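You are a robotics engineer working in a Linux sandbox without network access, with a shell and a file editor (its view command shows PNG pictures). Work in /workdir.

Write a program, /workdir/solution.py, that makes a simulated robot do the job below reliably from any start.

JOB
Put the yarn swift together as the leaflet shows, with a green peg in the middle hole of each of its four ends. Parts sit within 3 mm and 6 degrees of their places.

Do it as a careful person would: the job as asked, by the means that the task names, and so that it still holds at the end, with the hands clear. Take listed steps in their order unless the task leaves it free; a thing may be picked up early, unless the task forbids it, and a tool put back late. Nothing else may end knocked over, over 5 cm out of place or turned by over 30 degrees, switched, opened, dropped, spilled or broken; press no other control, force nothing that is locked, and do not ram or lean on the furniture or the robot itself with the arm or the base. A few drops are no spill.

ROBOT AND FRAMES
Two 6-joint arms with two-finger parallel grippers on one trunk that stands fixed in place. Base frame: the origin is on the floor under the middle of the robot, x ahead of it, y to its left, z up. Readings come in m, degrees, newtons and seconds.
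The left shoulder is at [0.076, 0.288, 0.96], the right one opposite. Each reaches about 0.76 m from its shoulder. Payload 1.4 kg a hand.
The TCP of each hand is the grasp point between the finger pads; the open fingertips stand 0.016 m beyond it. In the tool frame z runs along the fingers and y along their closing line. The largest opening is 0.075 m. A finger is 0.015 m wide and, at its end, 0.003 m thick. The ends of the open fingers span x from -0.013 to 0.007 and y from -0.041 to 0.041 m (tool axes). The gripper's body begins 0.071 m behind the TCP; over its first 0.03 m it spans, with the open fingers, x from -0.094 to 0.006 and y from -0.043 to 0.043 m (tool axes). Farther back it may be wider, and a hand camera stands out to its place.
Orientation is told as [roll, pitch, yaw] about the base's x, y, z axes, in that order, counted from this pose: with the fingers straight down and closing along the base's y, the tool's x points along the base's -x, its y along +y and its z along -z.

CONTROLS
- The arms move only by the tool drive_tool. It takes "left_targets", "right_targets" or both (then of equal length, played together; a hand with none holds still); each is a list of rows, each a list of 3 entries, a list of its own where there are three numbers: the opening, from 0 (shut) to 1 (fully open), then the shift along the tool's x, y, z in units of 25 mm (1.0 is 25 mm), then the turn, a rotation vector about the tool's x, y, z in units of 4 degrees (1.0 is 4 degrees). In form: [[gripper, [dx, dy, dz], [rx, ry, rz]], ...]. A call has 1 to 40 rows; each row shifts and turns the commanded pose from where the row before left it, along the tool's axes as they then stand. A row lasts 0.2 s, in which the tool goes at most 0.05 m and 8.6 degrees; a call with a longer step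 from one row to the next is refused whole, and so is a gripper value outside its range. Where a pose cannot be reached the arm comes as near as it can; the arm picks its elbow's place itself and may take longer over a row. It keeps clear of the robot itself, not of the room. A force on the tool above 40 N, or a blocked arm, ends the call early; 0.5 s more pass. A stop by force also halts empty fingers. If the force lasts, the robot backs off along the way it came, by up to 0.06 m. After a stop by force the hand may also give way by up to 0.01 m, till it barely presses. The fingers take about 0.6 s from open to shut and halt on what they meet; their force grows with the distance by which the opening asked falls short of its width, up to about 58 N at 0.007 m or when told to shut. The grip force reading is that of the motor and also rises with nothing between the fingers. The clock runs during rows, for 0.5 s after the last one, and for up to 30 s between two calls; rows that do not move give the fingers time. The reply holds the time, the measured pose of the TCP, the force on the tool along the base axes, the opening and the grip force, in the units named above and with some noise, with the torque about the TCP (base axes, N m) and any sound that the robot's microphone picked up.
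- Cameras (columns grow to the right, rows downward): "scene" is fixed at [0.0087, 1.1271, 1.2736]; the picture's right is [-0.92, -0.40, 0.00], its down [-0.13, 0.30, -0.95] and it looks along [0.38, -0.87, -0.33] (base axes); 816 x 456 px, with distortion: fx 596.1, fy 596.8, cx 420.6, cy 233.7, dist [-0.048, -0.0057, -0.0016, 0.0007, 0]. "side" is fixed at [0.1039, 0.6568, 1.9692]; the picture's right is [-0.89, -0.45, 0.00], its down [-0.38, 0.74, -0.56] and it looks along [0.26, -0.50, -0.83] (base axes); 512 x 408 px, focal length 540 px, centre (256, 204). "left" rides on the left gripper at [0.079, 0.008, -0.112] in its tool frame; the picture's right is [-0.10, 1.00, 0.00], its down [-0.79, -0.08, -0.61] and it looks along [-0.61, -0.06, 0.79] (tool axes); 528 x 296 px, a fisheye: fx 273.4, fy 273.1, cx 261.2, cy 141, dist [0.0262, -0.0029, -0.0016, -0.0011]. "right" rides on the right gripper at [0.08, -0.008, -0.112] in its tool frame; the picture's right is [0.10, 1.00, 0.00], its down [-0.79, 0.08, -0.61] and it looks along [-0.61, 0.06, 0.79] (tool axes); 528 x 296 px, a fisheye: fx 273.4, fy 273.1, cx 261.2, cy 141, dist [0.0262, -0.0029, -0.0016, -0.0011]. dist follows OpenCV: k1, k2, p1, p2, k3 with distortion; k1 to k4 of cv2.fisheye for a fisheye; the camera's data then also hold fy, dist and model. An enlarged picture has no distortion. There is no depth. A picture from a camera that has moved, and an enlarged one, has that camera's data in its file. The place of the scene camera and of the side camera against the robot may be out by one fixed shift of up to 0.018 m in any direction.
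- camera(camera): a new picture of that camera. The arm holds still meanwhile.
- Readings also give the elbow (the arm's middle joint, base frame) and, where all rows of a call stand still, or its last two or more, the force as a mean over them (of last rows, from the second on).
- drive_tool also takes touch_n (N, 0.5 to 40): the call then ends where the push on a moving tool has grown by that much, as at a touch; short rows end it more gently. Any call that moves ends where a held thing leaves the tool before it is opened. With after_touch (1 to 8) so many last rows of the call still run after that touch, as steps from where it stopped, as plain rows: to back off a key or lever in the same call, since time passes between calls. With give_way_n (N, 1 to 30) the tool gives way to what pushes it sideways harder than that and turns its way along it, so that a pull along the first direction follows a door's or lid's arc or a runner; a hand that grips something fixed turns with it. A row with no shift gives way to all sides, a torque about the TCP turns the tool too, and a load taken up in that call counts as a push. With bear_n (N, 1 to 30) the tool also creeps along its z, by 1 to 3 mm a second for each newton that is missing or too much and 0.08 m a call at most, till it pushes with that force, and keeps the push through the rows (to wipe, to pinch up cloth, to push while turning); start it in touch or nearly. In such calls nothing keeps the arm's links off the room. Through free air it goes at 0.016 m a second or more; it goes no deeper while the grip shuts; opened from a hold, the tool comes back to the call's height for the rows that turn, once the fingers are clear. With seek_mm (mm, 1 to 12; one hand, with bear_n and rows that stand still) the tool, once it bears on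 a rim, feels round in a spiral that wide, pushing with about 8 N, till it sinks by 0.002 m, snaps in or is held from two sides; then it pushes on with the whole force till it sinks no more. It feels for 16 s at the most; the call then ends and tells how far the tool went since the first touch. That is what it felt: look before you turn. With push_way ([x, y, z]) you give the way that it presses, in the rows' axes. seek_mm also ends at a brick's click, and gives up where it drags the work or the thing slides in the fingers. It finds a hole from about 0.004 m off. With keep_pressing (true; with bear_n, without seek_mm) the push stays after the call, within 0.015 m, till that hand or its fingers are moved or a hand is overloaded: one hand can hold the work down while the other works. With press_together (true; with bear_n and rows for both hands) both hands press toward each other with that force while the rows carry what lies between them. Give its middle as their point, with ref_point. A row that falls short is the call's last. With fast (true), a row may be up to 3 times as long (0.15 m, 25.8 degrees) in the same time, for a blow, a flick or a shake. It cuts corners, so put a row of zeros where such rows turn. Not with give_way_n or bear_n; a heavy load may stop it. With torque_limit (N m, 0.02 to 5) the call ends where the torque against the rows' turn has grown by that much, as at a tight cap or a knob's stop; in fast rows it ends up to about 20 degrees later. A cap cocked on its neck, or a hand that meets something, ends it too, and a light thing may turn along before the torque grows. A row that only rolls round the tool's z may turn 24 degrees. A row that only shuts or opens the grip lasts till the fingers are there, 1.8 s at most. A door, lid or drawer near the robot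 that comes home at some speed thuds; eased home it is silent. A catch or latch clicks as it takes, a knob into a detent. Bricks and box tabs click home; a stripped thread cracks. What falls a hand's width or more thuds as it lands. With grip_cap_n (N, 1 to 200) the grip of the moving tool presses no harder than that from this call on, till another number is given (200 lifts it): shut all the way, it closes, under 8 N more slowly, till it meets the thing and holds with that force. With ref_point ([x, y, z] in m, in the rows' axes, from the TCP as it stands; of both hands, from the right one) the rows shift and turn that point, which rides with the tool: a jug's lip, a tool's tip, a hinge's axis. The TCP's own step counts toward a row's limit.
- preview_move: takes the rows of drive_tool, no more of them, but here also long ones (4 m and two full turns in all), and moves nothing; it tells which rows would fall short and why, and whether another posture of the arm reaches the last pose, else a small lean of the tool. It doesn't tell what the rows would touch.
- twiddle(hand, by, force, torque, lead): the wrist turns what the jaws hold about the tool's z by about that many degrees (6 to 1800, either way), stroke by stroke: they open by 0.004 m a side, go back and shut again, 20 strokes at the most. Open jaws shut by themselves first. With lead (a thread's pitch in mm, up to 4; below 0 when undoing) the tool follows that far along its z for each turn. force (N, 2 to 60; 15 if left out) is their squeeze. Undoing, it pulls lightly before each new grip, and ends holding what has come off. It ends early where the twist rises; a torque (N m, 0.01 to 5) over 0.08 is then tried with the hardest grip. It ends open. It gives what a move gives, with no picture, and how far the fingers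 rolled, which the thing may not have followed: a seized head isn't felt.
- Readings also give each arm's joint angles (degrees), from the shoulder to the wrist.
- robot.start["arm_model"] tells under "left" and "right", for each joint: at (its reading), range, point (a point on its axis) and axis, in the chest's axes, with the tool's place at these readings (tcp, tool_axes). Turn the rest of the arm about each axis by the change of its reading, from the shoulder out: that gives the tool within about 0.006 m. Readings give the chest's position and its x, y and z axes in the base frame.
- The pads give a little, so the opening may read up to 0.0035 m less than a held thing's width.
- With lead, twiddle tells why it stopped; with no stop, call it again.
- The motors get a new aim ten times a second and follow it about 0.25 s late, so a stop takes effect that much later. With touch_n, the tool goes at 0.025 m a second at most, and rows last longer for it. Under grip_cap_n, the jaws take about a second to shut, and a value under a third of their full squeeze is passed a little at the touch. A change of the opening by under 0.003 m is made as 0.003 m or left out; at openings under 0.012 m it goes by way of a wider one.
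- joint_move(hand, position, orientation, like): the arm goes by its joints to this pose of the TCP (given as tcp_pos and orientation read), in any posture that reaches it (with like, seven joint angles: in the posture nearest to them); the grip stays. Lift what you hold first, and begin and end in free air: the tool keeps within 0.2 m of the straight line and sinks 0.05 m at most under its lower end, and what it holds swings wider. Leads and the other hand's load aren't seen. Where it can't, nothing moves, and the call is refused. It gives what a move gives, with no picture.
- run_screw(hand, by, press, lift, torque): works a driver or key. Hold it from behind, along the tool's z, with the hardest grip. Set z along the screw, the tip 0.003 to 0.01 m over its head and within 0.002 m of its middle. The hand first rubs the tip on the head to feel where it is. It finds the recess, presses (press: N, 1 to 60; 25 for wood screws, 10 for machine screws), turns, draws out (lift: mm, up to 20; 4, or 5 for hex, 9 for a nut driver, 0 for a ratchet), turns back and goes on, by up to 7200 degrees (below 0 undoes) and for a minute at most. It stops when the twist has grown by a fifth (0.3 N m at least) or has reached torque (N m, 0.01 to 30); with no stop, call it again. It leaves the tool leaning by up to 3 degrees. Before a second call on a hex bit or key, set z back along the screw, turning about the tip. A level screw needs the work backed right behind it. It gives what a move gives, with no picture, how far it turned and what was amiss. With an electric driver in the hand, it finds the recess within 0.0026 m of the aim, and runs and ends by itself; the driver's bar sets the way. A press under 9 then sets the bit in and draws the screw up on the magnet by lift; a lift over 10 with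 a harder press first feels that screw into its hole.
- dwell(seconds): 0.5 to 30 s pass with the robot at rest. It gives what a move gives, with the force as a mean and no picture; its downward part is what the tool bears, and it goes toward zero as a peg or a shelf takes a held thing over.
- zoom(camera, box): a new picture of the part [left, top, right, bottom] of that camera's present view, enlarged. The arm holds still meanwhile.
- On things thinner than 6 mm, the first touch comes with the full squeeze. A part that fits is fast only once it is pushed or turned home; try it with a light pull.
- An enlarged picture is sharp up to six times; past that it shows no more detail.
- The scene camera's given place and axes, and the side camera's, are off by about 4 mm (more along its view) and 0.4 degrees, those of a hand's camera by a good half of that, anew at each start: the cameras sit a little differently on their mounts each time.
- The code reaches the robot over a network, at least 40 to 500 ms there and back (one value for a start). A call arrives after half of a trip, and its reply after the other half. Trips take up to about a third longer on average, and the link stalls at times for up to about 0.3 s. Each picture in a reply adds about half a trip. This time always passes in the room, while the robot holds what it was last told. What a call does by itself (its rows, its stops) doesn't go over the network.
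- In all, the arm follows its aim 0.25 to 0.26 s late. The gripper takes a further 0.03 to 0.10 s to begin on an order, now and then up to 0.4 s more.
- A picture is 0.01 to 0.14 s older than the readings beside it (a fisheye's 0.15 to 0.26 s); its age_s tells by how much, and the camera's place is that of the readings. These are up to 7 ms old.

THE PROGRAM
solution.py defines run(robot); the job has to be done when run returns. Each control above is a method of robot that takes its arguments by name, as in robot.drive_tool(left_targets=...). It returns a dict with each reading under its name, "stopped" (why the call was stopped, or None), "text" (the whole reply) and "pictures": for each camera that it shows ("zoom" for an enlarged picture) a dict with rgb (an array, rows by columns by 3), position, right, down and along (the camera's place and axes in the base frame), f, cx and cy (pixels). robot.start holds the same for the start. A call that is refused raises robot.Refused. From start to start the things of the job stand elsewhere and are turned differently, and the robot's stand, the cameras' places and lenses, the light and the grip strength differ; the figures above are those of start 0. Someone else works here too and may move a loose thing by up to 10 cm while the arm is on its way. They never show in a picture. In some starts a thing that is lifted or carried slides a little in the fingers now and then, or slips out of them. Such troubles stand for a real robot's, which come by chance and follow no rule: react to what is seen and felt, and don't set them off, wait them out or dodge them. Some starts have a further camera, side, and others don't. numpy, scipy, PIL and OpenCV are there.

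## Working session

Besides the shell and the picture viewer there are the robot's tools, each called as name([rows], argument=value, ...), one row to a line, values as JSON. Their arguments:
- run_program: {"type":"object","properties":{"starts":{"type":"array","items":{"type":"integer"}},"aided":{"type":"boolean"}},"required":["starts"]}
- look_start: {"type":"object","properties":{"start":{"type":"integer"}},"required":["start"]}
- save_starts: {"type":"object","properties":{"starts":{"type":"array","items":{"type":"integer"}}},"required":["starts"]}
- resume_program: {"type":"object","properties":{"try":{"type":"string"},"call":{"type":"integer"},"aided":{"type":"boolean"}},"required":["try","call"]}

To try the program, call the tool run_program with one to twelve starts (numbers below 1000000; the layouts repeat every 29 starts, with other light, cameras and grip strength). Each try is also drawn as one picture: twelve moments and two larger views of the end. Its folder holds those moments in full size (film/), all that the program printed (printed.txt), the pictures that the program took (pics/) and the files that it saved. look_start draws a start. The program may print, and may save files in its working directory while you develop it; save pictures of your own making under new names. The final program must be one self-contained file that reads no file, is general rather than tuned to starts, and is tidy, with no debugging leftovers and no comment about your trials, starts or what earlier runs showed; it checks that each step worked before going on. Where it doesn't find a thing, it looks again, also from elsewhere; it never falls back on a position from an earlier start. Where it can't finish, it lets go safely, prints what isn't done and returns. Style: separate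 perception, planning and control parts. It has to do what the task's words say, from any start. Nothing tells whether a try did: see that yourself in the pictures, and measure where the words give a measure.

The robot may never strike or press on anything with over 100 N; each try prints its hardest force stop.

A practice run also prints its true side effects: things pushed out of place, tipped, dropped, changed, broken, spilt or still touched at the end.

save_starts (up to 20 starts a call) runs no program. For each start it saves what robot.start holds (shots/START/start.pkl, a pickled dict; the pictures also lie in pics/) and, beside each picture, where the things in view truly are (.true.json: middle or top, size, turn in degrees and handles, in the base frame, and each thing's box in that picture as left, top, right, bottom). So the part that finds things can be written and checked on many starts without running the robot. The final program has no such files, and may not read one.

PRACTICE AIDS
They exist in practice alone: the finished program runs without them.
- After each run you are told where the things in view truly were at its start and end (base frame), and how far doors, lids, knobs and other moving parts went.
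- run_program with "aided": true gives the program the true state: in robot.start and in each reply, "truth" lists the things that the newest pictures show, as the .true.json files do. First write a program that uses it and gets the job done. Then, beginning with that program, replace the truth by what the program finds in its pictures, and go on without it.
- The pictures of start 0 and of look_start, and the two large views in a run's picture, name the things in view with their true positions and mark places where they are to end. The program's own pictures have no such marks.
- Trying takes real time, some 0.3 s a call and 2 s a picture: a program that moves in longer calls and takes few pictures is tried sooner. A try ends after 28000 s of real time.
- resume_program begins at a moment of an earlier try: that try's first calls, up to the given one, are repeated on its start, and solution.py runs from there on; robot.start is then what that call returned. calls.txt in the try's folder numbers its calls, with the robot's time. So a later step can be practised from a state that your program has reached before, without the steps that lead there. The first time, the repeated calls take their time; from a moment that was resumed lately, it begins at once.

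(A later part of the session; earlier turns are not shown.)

```bash
cd /workdir && cat src/c_planning.py src/d_control.py
```

```text
# ======================================================================================
# Planning
# ======================================================================================

SIDES = {"left": 1, "right": -1}
PEG_HOLE = HOLE_OFFSETS[1]
DISC_SEAT = (BAR_HEIGHT + DISC_HEIGHT) / 2
ARM_SEAT = BAR_HEIGHT + DISC_HEIGHT
SHIFTING_COST = 15.0    # what it takes to be worth moving the base before building on it


@dataclass
class Grip:
    """A way to hold a part."""
    tool: np.ndarray    # the tool's pose in the part's frame
    width: float
    opening: float      # of the fingers on the way to the part and away from it
    depth: float        # how far the fingertips reach down past the part's top
    cost: float


@dataclass
class Transfer:
    """How one hand takes a part, turned by spin about its axis, and sets it down again."""
    side: str
    grip: Grip
    spin: float
    seat_spin: float
    cost: float


def grip_at(x, tip_height, tilt):
    """The tool pose whose lowest fingertip corner is at this height."""
    drop = 0.016 * np.cos(np.radians(tilt)) + 0.005 * np.sin(np.radians(tilt))
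    return shift(x, 0, tip_height + drop) @ pointing(tilt)


def grips_for(shape):
    """The grips that suit a part, and the turns about its axis that leave it the same."""
    if shape is DISC:
        return [Grip(grip_at(-0.012 * np.sin(np.radians(tilt)) - 0.002, -0.0035, tilt), 2 * DISC_RADIUS, 0.066,
                     0.01, (tilt / 12)**2) for tilt in (5, 15, 25, 35, 42)], range(0, 360, 15)
    if shape.colour == GREEN:
        return [Grip(grip_at(0.0, PEG_LENGTH - 0.03, tilt), 2 * PEG_RADIUS, 0.04, 0.03, ((tilt - 20) / 10)**2)
                for tilt in (10, 20, 28, 35, 42)], range(0, 360, 15)
    return [Grip(grip_at(-offset, -0.0045, tilt), BAR_WIDTH, 0.052, 0.014,
                 ((tilt - 15) / 9)**2 + 200 * (offset - 0.045))
            for tilt in (5, 15, 25, 35) for offset in (0.045, 0.065)], (0, 180)


def nearest_gap(points, things):
    return min([item.shape.distance(carry(inverse(item.pose), points)).min() for item in things], default=1.0)


def reach_cost(margin):
    return np.where(margin > 2, np.maximum(38 - margin, 0)**2 / 30, np.inf)


def crowding_cost(tool, opening, things):
    fingers, body = (carry(tool, points) for points in gripper_points(opening))
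    raised_things = [item for item in things if item.shape is not BOARD]
    gap = min(nearest_gap(fingers, raised_things), nearest_gap(body, things) - 0.005,
              body[:, 2].min() - TABLE - 0.005)
    return 2000 * max(0.0, 0.012 - gap) if gap > 0 else 100 - 5000 * gap


def best_spin(arm, pose, grip, spins, things):
    """The cheapest way to have the tool at a part in this pose: its cost and its spin."""
    tools = np.array([pose @ turn("z", spin) @ grip.tool for spin in spins])
    costs = reach_cost(np.minimum(arm.margin(tools), arm.margin(raised(tools, 0.05))))
    costs = costs + 0.02 * abs(arm.read_joints(tools)[0][:, 5])
    best = (np.inf, 0.0)
    for k in np.argsort(costs):
        if costs[k] < best[0]:
            best = min(best, (costs[k] + crowding_cost(tools[k], grip.opening, things), spins[k]))
    return best


def plan_transfer(arms, item, seat, things):
    """The easiest way for one hand to bring the item to its seat, or None."""
    grips, spins = grips_for(item.shape)
    plans = []
    for arm, grip in itertools.product(arms, grips):
        (take, spin), (put, seat_spin) = (best_spin(arm, pose, grip, spins, things) for pose in (item.pose, seat))
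        plans.append(Transfer(arm.side, grip, spin, seat_spin, take + put + grip.cost))
    best = min(plans, key=lambda plan: plan.cost)
    return best if np.isfinite(best.cost) else None


def footprint(half_length, step=0.02):
    """Points around a bar that lies along x."""
    xs = np.linspace(-half_length, half_length, round(2 * half_length / step) + 1)
    return np.array([(x, y, 0) for x in xs for y in (-BAR_WIDTH / 2, BAR_WIDTH / 2)])


def site_costs(sites, bar_arm, peg_arm, boards, loose):
    """What it would cost to build the swift with its base at each of these poses."""
    def cheapest(arm, seats, shape, spins):
        costs = [reach_cost(arm.margin(raised(seats @ turn("z", spin) @ grip.tool, 0.04))) + grip.cost
                 for grip in grips_for(shape)[0] for spin in spins]
        return np.min(costs, axis=0)

    costs = sum(2 * cheapest(bar_arm, sites @ level(0, 0, ARM_SEAT, yaw), FOOT, (0, 180)) for yaw in (0, 90))
    for yaw in range(0, 360, 90):
        holes = (sites @ turn("z", yaw) @ shift(PEG_HOLE, 0, ARM_SEAT + BAR_HEIGHT / 2))[:, :3, 3]
        away = holes - ARM_ROOT[peg_arm.side]
        seats = np.tile(np.eye(4), (len(sites), 1, 1))
        seats[:, :3, 3] = holes
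        seats[:, :3, :3] = Rotation.from_rotvec(np.outer(np.arctan2(away[:, 1], away[:, 0]), UP)).as_matrix()
        costs = costs + cheapest(peg_arm, seats, PEG, (0,))
    bar = footprint(FOOT_LENGTH / 2)
    cross = np.r_[bar, carry(turn("z", 90), bar)]
    feet = (cross @ sites[:, :3, :3].transpose(0, 2, 1) + sites[:, None, :3, 3]).reshape(-1, 3)
    gaps = [np.ones(len(feet))]
    for item in boards + loose:
        feet[:, 2] = item.place[2] - 0.002 * (item.shape is BOARD)
        gaps.append(item.shape.distance(carry(inverse(item.pose), feet)) - 0.02 * (item.shape is DISC))
    gap = np.min(gaps, axis=0).reshape(len(sites), -1).min(axis=1)
    return costs + np.where(gap > 0.012, 1000 * np.maximum(0.03 - gap, 0), np.inf)


def plan_site(arms, scene):
    """Where to build: the base's own pose, or a pose between the boards that suits both arms."""
    base, boards = scene.things["base"], scene.boards()
    loose = scene.besides("base", *BOARDS)
    bar_arm, peg_arm = sorted(arms, key=lambda arm: -SIDES[arm.side] * scene.things["cross foot"].place[1])
    rim = np.concatenate([carry(board.pose, board.shape.edges["point"]) for board in boards])
    table = cv2.convexHull(rim[:, :2].astype(np.float32))
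    sites = np.array([level(x, y, TABLE + BAR_HEIGHT / 2, yaw)
                      for x in np.arange(0.3, 0.66, 0.015) for y in np.arange(-0.27, 0.28, 0.015)
                      if cv2.pointPolygonTest(table, (x, y), True) > 0.115 for yaw in range(0, 180, 15)])
    costs = site_costs(np.r_[base.pose[None], sites], bar_arm, peg_arm, boards, loose)
    best = (costs[0], None)
    for k in np.argsort(costs[1:])[:40]:
        if costs[k + 1] + SHIFTING_COST < best[0]:
            transfer = plan_transfer(arms, base, sites[k], scene.besides("base"))
            if transfer:
                best = min(best, (costs[k + 1] + SHIFTING_COST + 0.2 * transfer.cost, k), key=lambda pair: pair[0])
    return None if best[1] is None else sites[best[1]]


def overview(arm, point, swing=0.0, distance=0.45):
    """A tool pose from which the hand's camera has the surroundings of the point in clear view."""
    away = np.subtract(point[:2], ARM_ROOT[arm.side][:2])
    yaw = np.degrees(np.arctan2(away[1], away[0])) + swing
    poses = np.array([level(*point[:2], TABLE, yaw) @ pointing(tilt) @ turn("y", -18) @ shift(z=-distance)
                      @ turn("y", 18) @ shift(-0.079, 0, 0.112) for tilt in (10, 20, 30, 40, 50)])
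    return poses[np.argmax(np.minimum(arm.margin(poses), 20))]


def blend(side, start, end, shares):
    """Poses on the straight line between two, turning as the joints would."""
    first, last = joints_of(side, np.array([start, end]))[0]
    poses = [forward(side, first + share * (last - first)) for share in shares]
    return [rigid(pose[:3, :3], start[:3, 3] + share * (end - start)[:3, 3]) for pose, share in zip(poses, shares)]


def plan_route(arm, start, goal, opening, load, things):
    """Waypoints to the goal: straight if the way is free, else as little higher as needed."""
    points = np.concatenate([*gripper_points(opening), load])

    def gap(poses):
        return nearest_gap(np.concatenate([carry(pose, points) for pose in poses]), things)

    needed = min(0.018, 0.9 * gap([start]), 0.9 * gap([goal]))
    for lift in np.arange(0.0, 0.2, 0.02):
        height = min(start[2, 3], goal[2, 3]) + lift
        first, last = (raised(pose, max(0.0, height - pose[2, 3])) for pose in (start, goal))
        if gap(blend(arm.side, first, last, np.linspace(0, 1, 25))) >= needed:
            break
    return [first, last, goal]


# ======================================================================================
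# Control
# ======================================================================================

ROW_SHIFT, ROW_TURN, ROWS_PER_CALL = 0.025, 4.0, 40
WIDE_VIEW = np.radians([-41, -31, 41, 31])


class Mishap(Exception):
    """A step went wrong in a way that calls for a fresh look and another go."""


class Hand:
    """One arm with its gripper and camera; all poses are true ones, as far as they are known."""

    def __init__(self, robot, side):
        self.robot, self.side, self.arm = robot, side, ArmModel(side)
        self._note(robot.start)
        self.lens = robot.start["pictures"][side]
        self.mount = inverse(self.read) @ camera_pose(self.lens)
        self.aim, self.order = self.read, min(1.0, self.opening / FULL_OPENING)
        self.gains = None

    def _note(self, reply):
        angles = reply[f"{self.side}_orientation"]
        self.read = rigid(Rotation.from_euler("xyz", angles, degrees=True).as_matrix() @ FINGERS_DOWN,
                          reply[f"{self.side}_tcp_pos"])
        self.opening = reply[f"{self.side}_gripper_width"]

    @property
    def pose(self):
        return self.arm.true_pose(self.read)

    def _drive(self, aims, **options):
        """Sends the commanded pose through the aims; returns why it was stopped, if it was."""
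        aims = [self.aim, *aims, aims[-1]]
        steps = [untwist(inverse(first) @ second) for first, second in zip(aims, aims[1:])]
        rows = [[self.order, (step[:3] / ROW_SHIFT).tolist(), (np.degrees(step[3:]) / ROW_TURN).tolist()]
                for step in steps]
        for first in range(0, len(rows), ROWS_PER_CALL):
            reply = self.robot.drive_tool(**{f"{self.side}_targets": rows[first:first + ROWS_PER_CALL]}, **options)
            self._note(reply)
            if reply["stopped"]:
                self.aim = self.read
                return reply["stopped"]
        self.aim = aims[-1]
        return None

    def _glide(self, waypoints, pace):
        """Rows' aims through the waypoints, easing in and out of each leg."""
        aims, start = [], self.aim
        for end in waypoints:
            joints = joints_of(self.side, np.array([start, end]))[0]
            distance, angle = apart(start, end)
            count = int(np.ceil(max(distance / pace, angle / 4, np.ptp(joints, axis=0).max() / 4.5) - 0.01))
            shares = (1 - np.cos(np.pi * np.arange(1, count) / max(count, 1))) / 2
            aims += blend(self.side, start, end, shares) + [end] * (count > 0)
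            start = end
        return aims or [start]

    def move(self, *waypoints, pace=0.025):
        """Goes through free air; ends within a few millimetres of the last waypoint."""
        stopped = self._drive(self._glide([self.arm.read_pose(pose) for pose in waypoints], pace))
        distance, angle = apart(self.aim, self.read)
        if distance > 0.03 or angle > 5:
            self.aim = self.read
        return stopped

    def nudge(self, goal, pace=0.008, **options):
        """Goes to a pose nearby, making up for what the arm now trails its command by."""
        goal = self.arm.read_pose(goal)
        lag = sway_between(self.read, self.aim)
        lag = np.clip(lag, [-0.005, -0.005, -0.005] + [-0.03] * 3, [0.005, 0.005, 0.02] + [0.03] * 3)
        return self._drive(self._glide([swayed(goal[:3, 3], lag) @ goal], pace), **options)

    def press(self, depth):
        """Pushes down as hard as the soft arm does when commanded that much lower, and lets up."""
        low = raised(self.aim, -depth)
        return self._drive(self._glide([low], 0.005) + [low] + [raised(low, depth / 2), self.aim])

    def set_opening(self, opening):
        self.order = opening / FULL_OPENING
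        self._drive([self.aim] * 3)

    def view_of(self, points):
        """The angles, left, top, right and bottom, within which the camera sees the points."""
        local = carry(inverse(self.pose @ self.mount), points)
        angles = unit(local[:, :2]) * np.arctan2(np.hypot(local[:, 0], local[:, 1]), local[:, 2])[:, None]
        return np.r_[angles.min(axis=0) - 0.05, angles.max(axis=0) + 0.05]

    def picture(self, view=WIDE_VIEW):
        height, width = self.lens["rgb"].shape[:2]
        box = np.clip(view * self.lens["f"] + [self.lens["cx"], self.lens["cy"]] * 2, 0, [width, height] * 2)
        shot = self.robot.zoom(camera=self.side, box=[int(edge) for edge in box])["pictures"]["zoom"]
        self.read = camera_pose(shot) @ inverse(self.mount)
        picture = Picture(shot, self.mount, *self.arm.expect(self.read), self.opening, self.gains)
        self.gains = picture.gains
        return picture

    def learn(self, picture, corrected):
        self.arm.learn(self.read, picture.doubt, corrected.tool, corrected.doubt)
```

```bash
cd /workdir && cat src/e_job.py dev/z_debug.py dev/replay.py dev/t9.py dev/t10.py dev/common.py dev/mont.py; ls runs
```

```text
# ======================================================================================
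# The job
# ======================================================================================

SURVEY_POINTS = [(0.47, 0.3), (0.48, 0.04), (0.64, 0.3), (0.36, 0.26), (0.62, 0.05), (0.7, 0.4), (0.36, 0.0)]


class Unfinished(Exception):
    """The job cannot be taken any further."""


@dataclass
class Step:
    """A part and where it belongs."""
    name: str
    seat: object        # gives the part's final pose from the present scene
    guides: tuple       # the parts of which one must be in the picture to tell that pose
    gates: tuple        # heights over the seat at which the part must be well aligned to pass


def misfit(pose, seat):
    """Height over the seat, distance from its axis, lean and turn."""
    local = inverse(seat) @ pose
    return local[2, 3], np.hypot(*local[:2, 3]), lean_of(local), abs(wrap(yaw_of(local), 180))


class Builder:
    def __init__(self, robot):
        self.hands = {side: Hand(robot, side) for side in SIDES}
        self.arms = [hand.arm for hand in self.hands.values()]
        self.scene = Scene()
        self.hand = None        # the hand at work; the other one waits aside
        self.load = None        # the name of what it holds
        self.in_hand = None     # that part's pose in the tool frame

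    # ---- moving about

    def travel(self, goal):
        hand, load = self.hand, np.zeros((0, 3))
        if self.load:
            load = carry(self.in_hand, self.scene.things[self.load].shape.edges["point"][::3])
        hand.move(*plan_route(hand.arm, hand.pose, goal, hand.opening, load, self.scene.besides(self.load)))

    def park(self):
        if self.hand:
            self.travel(level(0.24, 0.34 * SIDES[self.hand.side], TABLE + 0.28) @ pointing(10))
        self.hand = None

    def use(self, side):
        if self.hand is not self.hands[side]:
            self.park()
            self.hand = self.hands[side]
        return self.hand

    # ---- looking

    def look(self, view=WIDE_VIEW, unsure=(), missing=()):
        """Takes a picture, updates the scene and the arm's model; returns the names seen."""
        scene, picture = self.scene, self.hand.picture(view)
        if self.load:
            shape = scene.things[self.load].shape
            scene.things[self.load] = Item(shape, picture.tool @ self.in_hand,
                                           spread(2, 2, 2, 1 if shape.boxes else 0.01), held=True)
        sighting = Sighting(picture, scene)
        for name in missing:
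            sighting.discover(name)
        scene.things.update(sighting.items)
        guesses = {name: scene.expected(name) for name in scene.things if name not in BOARDS}
        for name in unsure:
            item = scene.things[name]
            guesses[name] = Item(item.shape, item.pose, spread(3, 3, 3, 3 if item.shape.boxes else 0.01))
        sighting.confirm(guesses)
        scene.update(sighting.items)
        self.hand.learn(picture, sighting.picture)
        if self.load in sighting.items:
            self.in_hand = inverse(sighting.picture.tool) @ sighting.items[self.load].pose
        return set(sighting.items)

    def survey(self):
        """Looks the table over with both hands until every thing is found."""
        for side in SIDES:
            self.use(side)
        for swing, (x, y), side in itertools.product((0, 35, -35), SURVEY_POINTS, ("right", "left")):
            missing = [name for name in SHAPES if name not in self.scene.things]
            if not missing:
                return
            hand = self.use(side)
            self.travel(overview(hand.arm, (x, y * SIDES[side]), swing))
            self.look(missing=missing)
        raise Unfinished("could not find the " + ", ".join(missing))

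    def search(self, name, around):
        """Looks for a thing that is no longer where it was: nearby first, then all over."""
        self.scene.things.pop(name, None)
        side = self.hand.side
        for swing in (0, 40, -40):
            hand = self.use(side)
            self.travel(overview(hand.arm, around, swing, distance=0.38))
            if name in self.look(missing=[name]):
                return
        self.survey()

    def check_on(self, name):
        if name not in self.look():
            self.search(name, self.scene.things[name].place)
            raise Mishap(f"the {name} was not where it had been")

    # ---- handling

    def take(self, name, plan):
        hand, grip, things = self.use(plan.side), plan.grip, self.scene.things
        things[name] = replace(things[name], pose=things[name].pose @ turn("z", plan.spin))

        def grasp(height=0.0):
            return raised(things[name].pose @ grip.tool, height)

        hand.set_opening(grip.opening)
        self.travel(grasp(grip.depth + 0.05))
        for height in (grip.depth + 0.014, 0.002):
            self.check_on(name)
            hand.nudge(grasp(height))
        for _ in range(4):
            self.check_on(name)
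            distance, angle = apart(hand.pose, grasp())
            if distance < 0.0022 and angle < 2:
                break
            hand.nudge(grasp())
        in_hand = inverse(hand.pose) @ things[name].pose
        hand.set_opening(0.0)
        if abs(hand.opening - grip.width) > 0.005:
            hand.set_opening(grip.opening)
            hand.move(raised(hand.pose, grip.depth + 0.04))
            raise Mishap(f"the fingers did not close on the {name}")
        self.load, self.in_hand = name, in_hand
        if things[name].shape is SEATED_PEG:
            things[name] = replace(things[name], shape=PEG)
        hand.move(raised(hand.pose, 0.04), pace=0.008)
        self.watch_load(grip)

    def watch_load(self, grip, view=WIDE_VIEW):
        """Looks at the held part and what is around it; returns the names seen."""
        name = self.load
        if self.hand.opening < grip.width - 0.008:
            self.load = None
            self.search(name, self.hand.pose[:3, 3])
            raise Mishap(f"the {name} slipped out of the fingers")
        seen = self.look(view)
        if name not in seen:
            raise Unfinished(f"lost sight of the {name} in the hand")
        return seen

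    def lower(self, step, plan):
        """Brings the held part to its seat, measuring both in one picture at every stage."""
        hand, things = self.hand, self.scene.things

        def seat():
            return step.seat() @ turn("z", plan.seat_spin)

        def tool_at(height):
            return seat() @ shift(z=height) @ inverse(self.in_hand)

        def view():
            if things[step.name].shape is not PEG:
                return WIDE_VIEW
            around = corners((-0.04, -0.04, 0), (0.04, 0.04, 0))
            return hand.view_of(np.r_[carry(seat(), around), carry(hand.pose @ self.in_hand, [(0, 0, 0.07)])])

        self.travel(tool_at(max(step.gates, default=0.0) + 0.03))
        for _ in range(30):
            seen = self.watch_load(plan.grip, view())
            if step.guides and not seen & set(step.guides):
                raise Unfinished(f"lost sight of the {step.guides[0]}")
            height, off, lean, twisted = misfit(things[step.name].pose, seat())
            gate = max((gate for gate in step.gates if gate < height + 0.003), default=None)
            if gate is None and height < 0.002:
                hand.press(0.008)
                return
            if gate is None:
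                hand.nudge(tool_at(max(height - 0.02, -0.001)))
            elif height > gate + 0.016:
                hand.nudge(tool_at(gate + 0.009))
            elif off > 0.001 or lean > 1.2 or twisted > 1.2:
                hand.nudge(tool_at(gate + 0.005))
            else:
                hand.nudge(tool_at(gate - 0.008), pace=0.004)
        raise Unfinished(f"the {step.name} would not go in")

    def let_go(self, grip):
        hand, name, things = self.hand, self.load, self.scene.things
        shape = things[name].shape
        things[name] = Item(SEATED_PEG if shape is PEG else shape, things[name].pose)
        self.load = None
        hand.set_opening(grip.opening)
        hand.move(raised(hand.pose, grip.depth + 0.04), pace=0.012)

    def sits(self, step):
        item = self.scene.things[step.name]
        height, off, lean, _ = misfit(item.pose, step.seat())
        return abs(height) < 0.0025 and lean < 3 and off < (0.0025 if step.guides else 0.01)

    def perform(self, step):
        name, scene = step.name, self.scene
        for _ in range(6):
            plan = plan_transfer(self.arms, scene.things[name], step.seat(), scene.besides(name))
            if plan is None:
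                raise Unfinished(f"the {name} is out of reach")
            try:
                self.take(name, plan)
                self.lower(step, plan)
                self.let_go(plan.grip)
                if name not in self.look(unsure=[name]):
                    self.search(name, step.seat()[:3, 3])
                if self.sits(step):
                    return
            except Mishap as mishap:
                print(f"Trying again: {mishap}.")
        raise Unfinished(f"the {name} does not sit in its place")

    def add(self, step):
        self.perform(step)
        self.scene.built[step.name] = step.seat()[2, 3]

    # ---- the leaflet's steps

    def build(self):
        scene, things = self.scene, self.scene.things
        self.survey()
        site = plan_site(self.arms, scene)
        if site is not None:
            self.perform(Step("base", lambda: site, (), ()))
        scene.built["base"] = TABLE + BAR_HEIGHT / 2
        scene.swift = level(*things["base"].place[:2], scene.built["base"], yaw_of(things["base"].pose))
        feet = ("base", "cross foot")
        self.add(Step("cross foot", lambda: scene.swift @ turn("z", 90), feet[:1], (PIN_TOP, BAR_HEIGHT)))
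        self.add(Step("disc", lambda: scene.swift @ shift(z=DISC_SEAT), feet, (PIN_TOP - BAR_HEIGHT / 2,)))
        self.add(Step("lower arm", lambda: scene.swift @ shift(z=ARM_SEAT), feet,
                      (PIN_TOP - ARM_SEAT + BAR_HEIGHT / 2,)))
        self.add(Step("upper arm", lambda: things["lower arm"].pose @ turn("z", 90), ("lower arm",),
                      (PIN_TOP - ARM_SEAT,)))
        rack = np.mean([things[name].place for name in PEGS], axis=0)
        holes = [(arm, shift(way * PEG_HOLE, 0, BAR_HEIGHT / 2))
                 for arm in ("lower arm", "upper arm") for way in (-1, 1)]
        holes.sort(key=lambda hole: -np.linalg.norm((things[hole[0]].pose @ hole[1])[:3, 3] - rack))
        pegs = sorted(PEGS, key=lambda name: np.linalg.norm(things[name].place - scene.swift[:3, 3]))
        for name, (arm, hole) in zip(pegs, holes):
            self.add(Step(name, lambda: things[arm].pose @ hole, (arm,), (TENON_LENGTH,)))


def run(robot):
    builder = Builder(robot)
    try:
        builder.build()
        print("The yarn swift is together.")
    except Unfinished as reason:
        print(f"Not finished: {reason}.")
    builder.park()


# ---- development tracing (not part of the final program)
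import pickle as _pickle, time as _time, traceback as _tb
_LOG = open("trace.txt", "w")
_REC = []
_STATE = dict(call=0, pic=0, t=0.0, truth=None)
def _p(*a): print(*a, file=_LOG, flush=True)
def _f(v, n=1): return "[" + " ".join(f"{x:.{n}f}" for x in np.ravel(v)) + "]"
def _d(a, b):
    e = untwist(inverse(a) @ b); return _f(e[:3] * 1000) + _f(np.degrees(e[3:]))
class _Robot:
    def __init__(self, robot): self._r, self.start, self.Refused = robot, robot.start, robot.Refused
    def __getattr__(self, name):
        def call(**kw):
            r = getattr(self._r, name)(**kw)
            _STATE["call"] += 1; _STATE["t"] = r.get("time_s", _STATE["t"]); _STATE["last"] = r
            keep = {k: v for k, v in r.items() if k not in ("pictures", "text", "arm_model")}
            keep["pictures"] = {c: {k: v for k, v in p.items() if k != "rgb"} for c, p in (r.get("pictures") or {}).items()}
            _REC.append((name, kw, keep))
            for line in r.get("text", "").splitlines():
                if "sound" in line or "heard" in line or "stopped" in line or "short" in line: _p("   !!", _STATE["call"], line[:200])
            return r
        return call
def _wrap(cls, name, before=None, after=None):
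    inner = getattr(cls, name)
    def outer(self, *a, **k):
        if before: before(self, *a, **k)
        out = inner(self, *a, **k)
        if after: after(self, out, *a, **k)
        return out
    setattr(cls, name, outer)
_SHORT = {"one board": "B1", "other board": "B2", "base": "ba", "cross foot": "ft", "lower arm": "lo", "upper arm": "up", "disc": "di",
          "first peg": "p1", "second peg": "p2", "third peg": "p3", "fourth peg": "p4"}
_TRUE = {"base": "swift base", "cross foot": "dark cross foot", "disc": "bearing disc", "lower arm": "swift arm", "upper arm": "swift arm"}
def _off(name, item):
    c = [t["centre"][:2] for t in _STATE["last"].get("truth") or [] if t["name"].endswith(_TRUE.get(name) or ("yarn peg" if "peg" in name else "board"))]
    return min((item.place[:2] - np.array(x) for x in c), key=np.linalg.norm) * 1000 if c else None
def _looked(self, seen, *a, **k):
    th = self.scene.things
    s = " ".join(f"{_SHORT.get(n, n)}{min(99, th[n].support * 100):.0f}" for n in th if n in seen)
    offs = [o for o in (_off(n, th[n]) for n in seen) if o is not None]
    if offs: s += " W" + _f(np.median(offs, axis=0), 0)
    extra = ""
    step = _STATE.get("step")
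    if step and step.name in th and step.name in seen:
        if self.load:
            extra = " seat" + _d(step.seat() @ turn("z", _STATE["plan"].seat_spin), th[step.name].pose) + " hand" + _d(inverse(_STATE["plan"].grip.tool), self.in_hand)
        elif k.get("unsure"):
            extra = " sits" + _f(np.array(misfit(th[step.name].pose, step.seat())) * [1000, 1000, 1, 1])
        elif "plan" in _STATE:
            extra = " grasp" + _d(th[step.name].pose, self.hand.pose @ inverse(_STATE["plan"].grip.tool))
    if k.get("missing"):
        extra += "\n      " + " ".join(f"{_SHORT[n]}{_f(th[n].place, 3)}y{yaw_of(th[n].pose):.0f}l{lean_of(th[n].pose):.1f}" for n in th if n in seen) + "\n      errors" + _f(self.hand.arm.errors)
    _p(f"  #{_STATE['call']} {self.hand.side[0]} {s}{extra}")
_wrap(Builder, "look", after=_looked)
def _taking(self, name, plan):
    _STATE["plan"] = plan
    _p(f"TAKE {name} #{_STATE['call']} t={_STATE['t']} {plan.side} tilt {lean_of(plan.grip.tool):.0f} x{plan.grip.tool[0,3]*1000:.0f} spins {plan.spin} {plan.seat_spin} cost {plan.cost:.0f} at {_f(self.scene.things[name].place, 3)}")
_wrap(Builder, "take", before=_taking)
_wrap(Builder, "perform", before=lambda self, step: (_STATE.update(step=step), _STATE.pop("plan", None), _p(f"STEP {step.name} seat {_f(step.seat()[:3,3],3)} yaw {yaw_of(step.seat()):.0f}")))
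_wrap(Builder, "search", before=lambda self, name, *a, **k: _p("SEARCH", name))
_wrap(Hand, "nudge", after=lambda self, out, goal, *a, **k: _p(f"     nudge err{_f((self.pose - goal)[:3, 3] * 1000)} F{_f(_STATE['last'][self.side + '_force'], 0)} w{self.opening*1000:.1f}"))
_wrap(Hand, "set_opening", after=lambda self, out, o: _p(f"     jaw {o*1000:.0f} -> {self.opening*1000:.1f}"))
_run = run
def run(robot):
    t0 = _time.time()
    try: _run(_Robot(robot))
    except Exception:
        _p(_tb.format_exc()); raise
    finally:
        _p(f"END real {_time.time() - t0:.0f}s cpu {_time.process_time():.0f}s calls {_STATE['call']}")
        _pickle.dump(dict(start=robot.start, calls=_REC), open("rec.pkl", "wb"))
"""replay.py RUN call [call...] : replays a recorded try through the present source; overlays the fits of these calls"""
from common import *
class Done(BaseException): pass
class Replay:
    class Refused(Exception): pass
    def __init__(s,folder,last):
        D=pickle.load(open(folder+'/rec.pkl','rb')); s.start,s.calls,s.n,s.folder,s.last=D['start'],D['calls'],0,folder,last; s.files=sorted(glob.glob(folder+'/pics/*_zoom.png'),key=lambda f:int(os.path.basename(f).split('_')[0]))
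    def __getattr__(s,name):
        def call(**kw):
            if s.n>=min(s.last,len(s.calls)): raise Done()
            if s.calls[s.n][0]!=name:
                print('diverged at',s.n+1,name,s.calls[s.n][0]); raise Done()
            r=dict(s.calls[s.n][2]); s.n+=1
            r['pictures']={c:dict(p,rgb=cv2.imread(s.files.pop(0))[...,::-1]) for c,p in r['pictures'].items()}
            return r
        return call
def folder_of(a): return a if os.path.isdir(a) else sorted(glob.glob(f'/workdir/runs/*_start{a}'))[-1]
def fits_of(folder,calls):
    """{call: [(picture, items, others, result)]}"""
    R=Replay(folder,max(calls)); out={}; g=globals(); inner=g['fit'].__globals__['fit']
    G=inner.__globals__
    def spy(picture,items,others=()):
        r=inner(picture,items,others)
        if R.n in calls: out.setdefault(R.n,[]).append((picture,items,others,r))
        return r
    G['fit']=spy
    try: run(R)
    except Done: pass
    G['fit']=inner
    return out
if __name__=='__main__':
    args=sys.argv[2:]; calls=[int(a.split(':')[0]) for a in args]
    F=fits_of(folder_of(sys.argv[1]),calls); ims=[]
    for a,c in zip(args,calls):
        print(c,[[('%.2f/%d/m%.0f'%(i.support,i.seen,i.merit)) for i in f[3][1]] for f in F.get(c,[])])
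        if c in F:
            p,items,others,(q,res)=F[c][int(a.split(':')[1]) if ':' in a else 0]
            ims.append(overlay(q,res,others,S=1.5 if len(calls)<3 else 1))
    mont(ims,'/workdir/dev/m1.png',min(3,len(ims)))
from t7 import *
TN={'base':'swift base','cross foot':'dark cross foot','disc':'bearing disc'}
def truth_of(tr,name,item):
    n=TN.get(name) or ('green yarn peg' if 'peg' in name else 'swift arm' if 'arm' in name else 'board')
    c=[t for t in tr if t['name'].endswith(n)]
    if 'arm' in name: c=[t for t in c if (t['tilt']<90)==(name=='lower arm')]
    return min(c,key=lambda t:np.hypot(*(item.place[:2]-t['centre'][:2]))) if c else None
ims=[]
for s in (2,10,12):
    tr,P=pictures(f'runs/007_start{s}/log.pkl')
    for k in (0,1,2,6,12,13,14,17):
        h,p=P[k]; t0=time.time()
        S=Sighting(p,Scene())
        for n in SHAPES: S.discover(n)
        print(s,k,'%.1fs'%(time.time()-t0),' | '.join('%s %.0f z%.0f l%.1f s%.2f'%(n[:5],1000*np.hypot(*(i.place[:2]-truth_of(tr,n,i)['centre'][:2])),1000*(i.place[2]-TABLE),lean_of(i.pose),i.support) for n,i in S.items.items()))
        if k in (0,2,12,13): ims.append(overlay(S.picture,list(S.items.values()),S=1))
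mont(ims,'dev/m1.png',4,400)
from common import *
import json
def layout(s):
    seen={}
    for f in glob.glob(f'shots/{s}/pics/*.true.json'):
        d=json.load(open(f)); d=d.get('things',d) if isinstance(d,dict) else d
        for t in d: seen[(t['name'],tuple(t['centre']))]=t
    sc=Scene(); pegs=list(PEGS); boards=list(BOARDS)
    for t in seen.values():
        n=t['name']; x,y,z=t['centre']
        if n=='swift base': sc.things['base']=Item(BASE,level(x,y,0.749,t['yaw']))
        elif n=='dark cross foot': sc.things['cross foot']=Item(FOOT,level(x,y,z,t['yaw']))
        elif n=='swift arm': sc.things['lower arm' if t['tilt']<90 else 'upper arm']=Item(LOWER_ARM if t['tilt']<90 else UPPER_ARM_BAR,level(x,y,z,t['yaw']))
        elif n=='bearing disc': sc.things['disc']=Item(DISC,level(x,y,z))
        elif 'peg board' in n or 'bar board' in n: sc.things[boards.pop(0)]=Item(BOARD,level(x,y,0.746,t['yaw']+90))
        elif 'yarn peg' in n: sc.things[pegs.pop(0)]=Item(SEATED_PEG,level(x,y,0.764))
    return sc
if __name__=='__main__':
  arms=[ArmModel('left'),ArmModel('right')]
  for s in range(19):
    sc=layout(s); t0=time.time()
    if len(sc.things)<11: print(s,'missing',set(SHAPES)-set(sc.things))
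    if 'base' not in sc.things or 'cross foot' not in sc.things or len(sc.boards())<2: continue
    site=plan_site(arms,sc); b=sc.things['base']; t1=time.time()-t0
    out='%2d %.1fs base %.2f %.2f %4.0f -> '%(s,t1,*b.place[:2],yaw_of(b.pose))+('stay' if site is None else '%.2f %.2f %4.0f'%(*site[:2,3],yaw_of(site)))
    W=b.pose if site is None else site
    steps=([('base',W)] if site is not None else [])+[('cross foot',W@turn('z',90)),('disc',W@shift(z=DISC_SEAT)),('lower arm',W@shift(z=ARM_SEAT)),('upper arm',W@shift(z=ARM_SEAT)@turn('z',90))]+[(p,W@turn('z',90*k)@shift(PEG_HOLE,0,ARM_SEAT+0.009)) for k,p in enumerate(PEGS)]
    for n,seat in steps:
        if n not in sc.things: continue
        p=plan_transfer(arms,sc.things[n],seat,sc.besides(n))
        if p is None: out+=' | %s NONE'%n[:4]
        else:
            a=arms[p.side=='right']
            out+=' | %s %s%.0f m%.0f/%.0f c%.0f'%(n[:2],p.side[0],lean_of(p.grip.tool),a.margin(sc.things[n].pose@turn('z',p.spin)@p.grip.tool),a.margin(seat@turn('z',p.seat_spin)@p.grip.tool),p.cost)
        sc.things[n].pose=seat
    print(out)
import sys, pickle, time, glob, os
sys.path.insert(0,'/workdir/dev')
from mont import mont
for _f in sorted(glob.glob('/workdir/src/[a-z]_*.py')):
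    exec(compile(open(_f).read(), _f, 'exec'))
np.set_printoptions(precision=2, suppress=True, linewidth=170)
def rpose(r,h): return rigid(Rotation.from_euler('xyz', r[h+'_orientation'], degrees=True).as_matrix() @ FINGERS_DOWN, r[h+'_tcp_pos'])
def overlay(pic, items, others=(), S=1.5, gain=170):
    im=cv2.resize(np.clip(pic.rgb[...,::-1]*gain,0,255).astype(np.uint8),None,fx=S,fy=S,interpolation=cv2.INTER_CUBIC)
    for k,it in enumerate(items):
        e,o=visible_edges(pic,it,list(items)+list(others))
        if not len(e): continue
        f=match_edges(pic,it.pose,e,o,2.0); P=carry(it.pose,e['point']); miss=edge_equations(pic,P,f[0],f[1])[0]
        for u,g in zip(pic.project(P)[0],f[2]&(abs(miss)<1.2)):
            cv2.circle(im,tuple(((u+0.5)*S-0.5).round().astype(int)),1,(255,255,0) if g else (0,0,255),-1)
        cv2.putText(im,'%.2f/%d'%(it.support,it.seen),(5,40+18*k),0,0.5,(0,255,255),1)
    return im
import cv2, numpy as np, sys
def mont(files, out, cols, w=None, labels=None):
    ims=[cv2.imread(f) if isinstance(f,str) else f for f in files]
    if w: ims=[cv2.resize(i,(w,int(i.shape[0]*w/i.shape[1])),interpolation=cv2.INTER_AREA if w<i.shape[1] else cv2.INTER_CUBIC) for i in ims]
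    H=max(i.shape[0] for i in ims); W=max(i.shape[1] for i in ims)
    rows=(len(ims)+cols-1)//cols
    M=np.zeros((rows*H,cols*W,3),np.uint8)
    for k,i in enumerate(ims):
        r,c=divmod(k,cols); M[r*H:r*H+i.shape[0],c*W:c*W+i.shape[1]]=i
        if labels: cv2.putText(M,str(labels[k]),(c*W+4,r*H+16),0,0.5,(0,255,255),1)
    cv2.imwrite(out,M)
if __name__=='__main__':
    out=sys.argv[1]; cols=int(sys.argv[2]); w=int(sys.argv[3]); fs=sys.argv[4:]
    mont(fs,out,cols,w or None,labels=[f.split('/')[-1][:-4] if len(set(x.split('/')[-1] for x in fs))==len(fs) else f.split('/')[1] for f in fs])
002_start0
004_start0
005_start0
006_start0
007_start10
007_start12
007_start2
008_start0
009_start0
010_start0
011_start0
```

View /workdir/start0/pics/000_side.png

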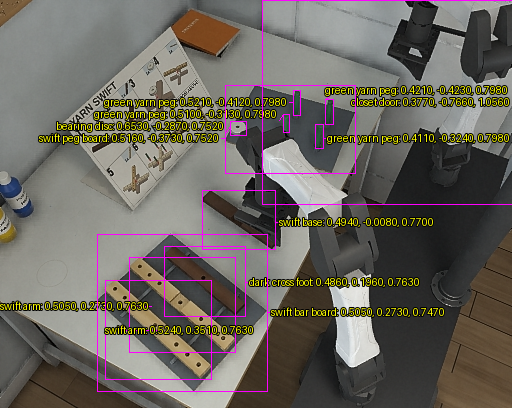

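```bash
cd /workdir && grep -v -E "nudge|jaw" runs/011_start0/trace.txt | cut -c1-200 | head -70; python3 dev/replay.py 0 86 88 90
```

```text
  #3 r B190 ba81 p197 p284 p392 di90 W[0 -3]
      B1[0.512 -0.376 0.749]y5l0.2 ba[0.504 -0.007 0.749]y-13l0.0 p1[0.511 -0.317 0.764]y-0l0.1 p2[0.419 -0.425 0.764]y-0l0.1 p3[0.411 -0.325 0.764]y-0l0.1 di[0.655 -0.294 0.752]y-0l0.1
      errors[0.1 -1.8 -0.0 -0.1 -0.8 0.2 -0.0 -0.2 -0.1 -0.0 -0.0 0.0 2.2 -0.1 -0.3]
  #6 l ba95 di80 B263 ft96 lo99 up87 W[2 6]
      ba[0.505 -0.005 0.749]y-10l0.0 di[0.674 -0.283 0.752]y-0l0.1 B2[0.503 0.280 0.746]y-12l0.5 ft[0.490 0.201 0.763]y-12l0.0 lo[0.506 0.280 0.763]y-12l0.0 up[0.522 0.358 0.763]y-12l0.0
      errors[-0.0 1.5 -0.4 0.8 0.3 0.4 0.0 0.1 0.1 0.0 0.0 0.0 -1.9 -0.1 0.0]
  #9 r ba91 p188 di69 ft74 lo58 up77 W[6 -1]
      ba[0.498 -0.010 0.749]y-13l0.0 p1[0.507 -0.317 0.764]y-0l0.2 di[0.652 -0.294 0.751]y0l0.5 ft[0.494 0.196 0.763]y-15l0.0 lo[0.514 0.273 0.763]y-15l0.0 up[0.535 0.351 0.763]y-15l0.0
      errors[0.8 -0.6 -0.7 -0.4 -1.4 -0.4 0.2 0.2 -0.0 -0.2 -0.2 0.1 2.8 -0.2 -0.7]
  #12 l ba87 p199 p298 p399 ft94 lo99 up98 p497 W[8 -8]
      ba[0.497 -0.012 0.749]y-10l0.0 p1[0.523 -0.324 0.764]y-0l0.0 p2[0.437 -0.442 0.764]y-0l0.2 p3[0.423 -0.338 0.764]y-0l0.3 ft[0.483 0.193 0.763]y-12l0.0 lo[0.500 0.271 0.763]y-12l0.0 up[0.516 0.34
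      errors[-0.3 1.3 -0.3 1.0 0.7 0.5 -0.1 0.0 0.0 0.0 0.2 -0.1 -2.3 -0.3 0.1]
STEP base seat [0.450 -0.030 0.749] yaw 0
TAKE base #12 t=26.0 left tilt 15 x-45 spins 0 0 cost 1 at [0.497 -0.012 0.749]
  #15 l ba98 di79 ft99 W[-5 -5] grasp[7.0 0.8 68.7][0.2 0.0 -0.2]
  #17 l ba83 ft99 W[-11 -4] grasp[2.7 0.0 28.5][0.3 0.2 -0.3]
  #19 l ba81 W[-8 -3] grasp[-0.6 0.5 1.4][0.1 0.2 0.1]
  #22 l ba87 di99 ft98 W[-7 -3] seat[32.6 23.4 30.7][0.9 1.3 -10.1] hand[0.3 1.2 -0.9][0.1 -0.0 -0.6]
  #24 l ba86 ft93 lo95 W[-10 -0] seat[-5.2 4.2 21.5][0.7 1.2 -0.3] hand[0.3 1.3 -0.7][0.1 -0.1 -0.6]
  #26 l ba81 ft96 W[-10 -2] seat[0.8 -1.3 6.7][-0.0 -0.3 0.3] hand[0.3 1.2 -0.8][0.1 0.0 -0.6]
  #28 l ba83 ft96 W[-10 -2] seat[0.8 -1.1 2.1][-0.4 -0.5 0.3] hand[0.3 1.2 -0.7][0.1 0.0 -0.6]
  #30 l ba82 ft93 W[-11 -2] seat[0.8 -1.7 1.5][-0.4 -0.4 0.1] hand[0.3 1.2 -0.7][0.1 -0.0 -0.6]
  #34 l ba83 ft99 lo98 W[-13 -1] sits[2.0 3.0 0.4 0.0]
STEP cross foot seat [0.452 -0.032 0.749] yaw 90
TAKE cross foot #34 t=54.5 left tilt 15 x-65 spins 0 180 cost 5 at [0.473 0.195 0.763]
  #37 l ba86 di95 ft97 lo97 up98 W[-3 1] grasp[-8.0 -3.5 64.2][-0.2 -0.3 0.4]
  #39 l ba92 di90 ft97 lo95 up95 W[-4 0] grasp[-0.6 0.2 30.7][-0.1 -0.3 -0.0]
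  #41 l ba84 ft97 lo64 up90 W[-6 1] grasp[2.5 0.1 3.5][-0.0 -0.4 0.0]
  #43 l ba80 di56 ft99 lo64 up92 W[-4 0] grasp[-0.4 0.2 -0.5][-0.0 0.0 -0.0]
  #46 l ba91 di65 ft99 lo95 up97 W[-3 -0] seat[-231.4 12.5 45.4][-0.9 0.8 77.6] hand[1.9 0.8 1.8][-0.1 -0.6 -0.7]
  #48 l ba98 ft99 W[-9 -9] seat[-7.7 15.5 81.4][-0.3 1.1 0.4] hand[2.0 0.9 1.8][-0.1 -0.4 -0.7]
  #50 l ba98 ft99 W[-10 -9] seat[-1.0 -2.3 51.5][-0.8 1.0 -0.4] hand[2.0 0.9 1.9][-0.2 -0.5 -0.6]
  #52 l ba98 ft99 W[-9 -7] seat[1.7 -1.5 57.2][0.1 -0.1 -0.5] hand[2.0 0.9 1.8][-0.1 -0.4 -0.6]
  #54 l ba99 ft99 W[-9 -7] seat[1.6 -1.1 56.8][0.1 -0.0 -0.1] hand[2.0 0.9 1.8][-0.1 -0.4 -0.6]
  #56 l ba99 ft99 W[-9 -7] seat[0.2 -0.0 56.9][0.2 -0.0 0.1] hand[2.0 0.9 1.9][-0.1 -0.4 -0.6]
  #58 l ba98 ft99 W[-9 -7] seat[0.5 1.1 47.0][0.2 -0.3 0.0] hand[2.0 0.9 1.8][-0.1 -0.4 -0.6]
  #60 l ba95 ft99 W[-8 -8] seat[0.6 0.6 27.4][0.2 0.1 0.6] hand[1.9 0.9 1.5][-0.2 -0.3 -0.6]
  #62 l ba98 ft98 W[-8 -8] seat[0.1 0.2 10.0][0.3 -0.0 0.2] hand[1.9 0.9 1.6][-0.1 -0.3 -0.6]
  #64 l ba97 ft99 W[-8 -8] seat[-0.0 0.1 1.3][0.4 0.1 0.2] hand[1.9 0.9 1.6][-0.1 -0.2 -0.6]
  #68 l ba95 ft93 W[-8 -8] sits[0.1 0.1 0.6 0.1]
STEP disc seat [0.451 -0.037 0.764] yaw -0
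TAKE disc #68 t=96.6 right tilt 42 x-10 spins 345 45 cost 29 at [0.690 -0.314 0.746]
  #72 r 
SEARCH disc
  #74 r p190 di73 W[10 6] grasp[-119.0 -25.3 167.6][0.1 11.6 -1.5]
      p1[0.519 -0.305 0.764]y-0l0.2 di[0.664 -0.283 0.752]y-0l0.1
      errors[1.1 0.1 -1.7 -0.3 -1.5 -0.6 0.1 0.2 -0.1 -0.3 -0.1 0.0 4.7 -0.5 0.6]
TAKE disc #74 t=113.3 right tilt 42 x-10 spins 345 45 cost 27 at [0.664 -0.283 0.752]
  #77 r di75 W[11 11] grasp[0.4 -8.9 61.3][-0.5 0.6 0.3]
  #79 r di59 W[11 10] grasp[2.5 1.3 26.2][-0.0 -0.2 0.1]
  #81 r 
SEARCH disc
  #83 r ba99 p191 di76 W[7 6] grasp[-109.8 4.0 194.0][-0.2 21.6 2.2]
      ba[0.470 -0.022 0.749]y-3l0.0 p1[0.516 -0.307 0.764]y-0l0.1 di[0.660 -0.284 0.752]y-0l0.0
      errors[0.7 0.2 -1.8 -0.3 -1.2 0.2 0.0 0.2 -0.1 -0.3 0.1 0.1 4.1 0.5 1.3]
TAKE disc #83 t=126.7 right tilt 35 x-9 spins 345 45 cost 25 at [0.660 -0.284 0.752]
  #86 r di78 W[10 8] grasp[-1.5 -8.3 60.6][-0.3 0.2 0.0]
  #88 r di75 W[10 9] grasp[0.3 0.3 27.6][-0.2 -0.2 0.2]
  #90 r 
SEARCH disc
  #92 r ba99 p194 di76 W[7 5] grasp[-111.2 2.5 191.3][0.0 15.1 2.0]
      ba[0.471 -0.022 0.749]y-3l0.0 p1[0.516 -0.308 0.764]y-0l0.1 di[0.660 -0.284 0.752]y0l0.0
      errors[0.6 0.3 -1.8 -0.3 -1.0 0.4 0.0 0.2 -0.1 -0.2 0.1 -0.0 3.9 1.0 1.5]
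TAKE disc #92 t=139.5 right tilt 35 x-9 spins 345 45 cost 25 at [0.660 -0.284 0.752]
  #95 r di76 W[10 8] grasp[-2.1 -6.6 65.9][-0.1 -0.1 -0.1]
  #97 r di70 W[10 8] grasp[-0.4 -0.4 23.5][-0.2 0.1 0.0]
  #99 r 
SEARCH disc
  #101 r ba99 p191 di78 W[8 5] grasp[-111.5 3.0 194.6][-0.2 14.9 1.9]
      ba[0.471 -0.022 0.749]y-3l0.0 p1[0.517 -0.308 0.764]y-0l0.0 di[0.661 -0.284 0.752]y0l0.0
Trying again: the disc was not where it had been.
Trying again: the disc was not where it had been.
86 [['0.78/113/m77']]
88 [['0.75/113/m70']]
90 [['0.15/113/m-130']]
```

View /workdir/dev/m1.png

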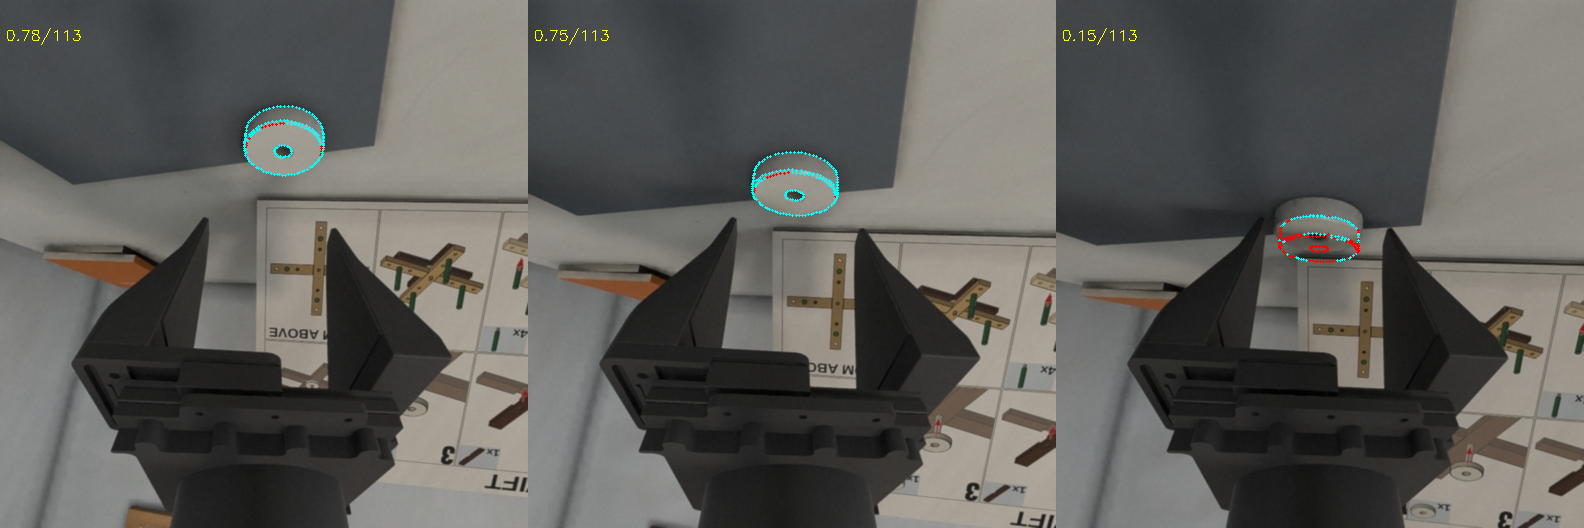

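```bash
cd /workdir && ls runs/011_start0/pics | head -50 | tr '\n' ' '; cat runs/011_start0/calls.txt | sed -n 84,92p | cut -c1-200
```

```text
000_left.json 000_left.png 000_right.json 000_right.png 000_scene.json 000_scene.png 000_side.json 000_side.png 004_zoom.json 004_zoom.png 008_zoom.json 008_zoom.png 012_zoom.json 012_zoom.png 016_zoom.json 016_zoom.png 020_zoom.json 020_zoom.png 022_zoom.json 022_zoom.png 024_zoom.json 024_zoom.png 028_zoom.json 028_zoom.png 030_zoom.json 030_zoom.png 033_zoom.json 033_zoom.png 035_zoom.json 035_zoom.png 037_zoom.json 037_zoom.png 042_zoom.json 042_zoom.png 046_zoom.json 046_zoom.png 049_zoom.json 049_zoom.png 051_zoom.json 051_zoom.png 053_zoom.json 053_zoom.png 057_zoom.json 057_zoom.png 060_zoom.json 060_zoom.png 062_zoom.json 062_zoom.png 064_zoom.json 064_zoom.png 84 129.1 s drive_tool
85 131.9 s drive_tool
86 132.0 s zoom
87 134.1 s drive_tool
88 134.2 s zoom
89 136.1 s drive_tool
90 136.2 s zoom
91 139.5 s drive_tool
92 139.7 s zoom
```

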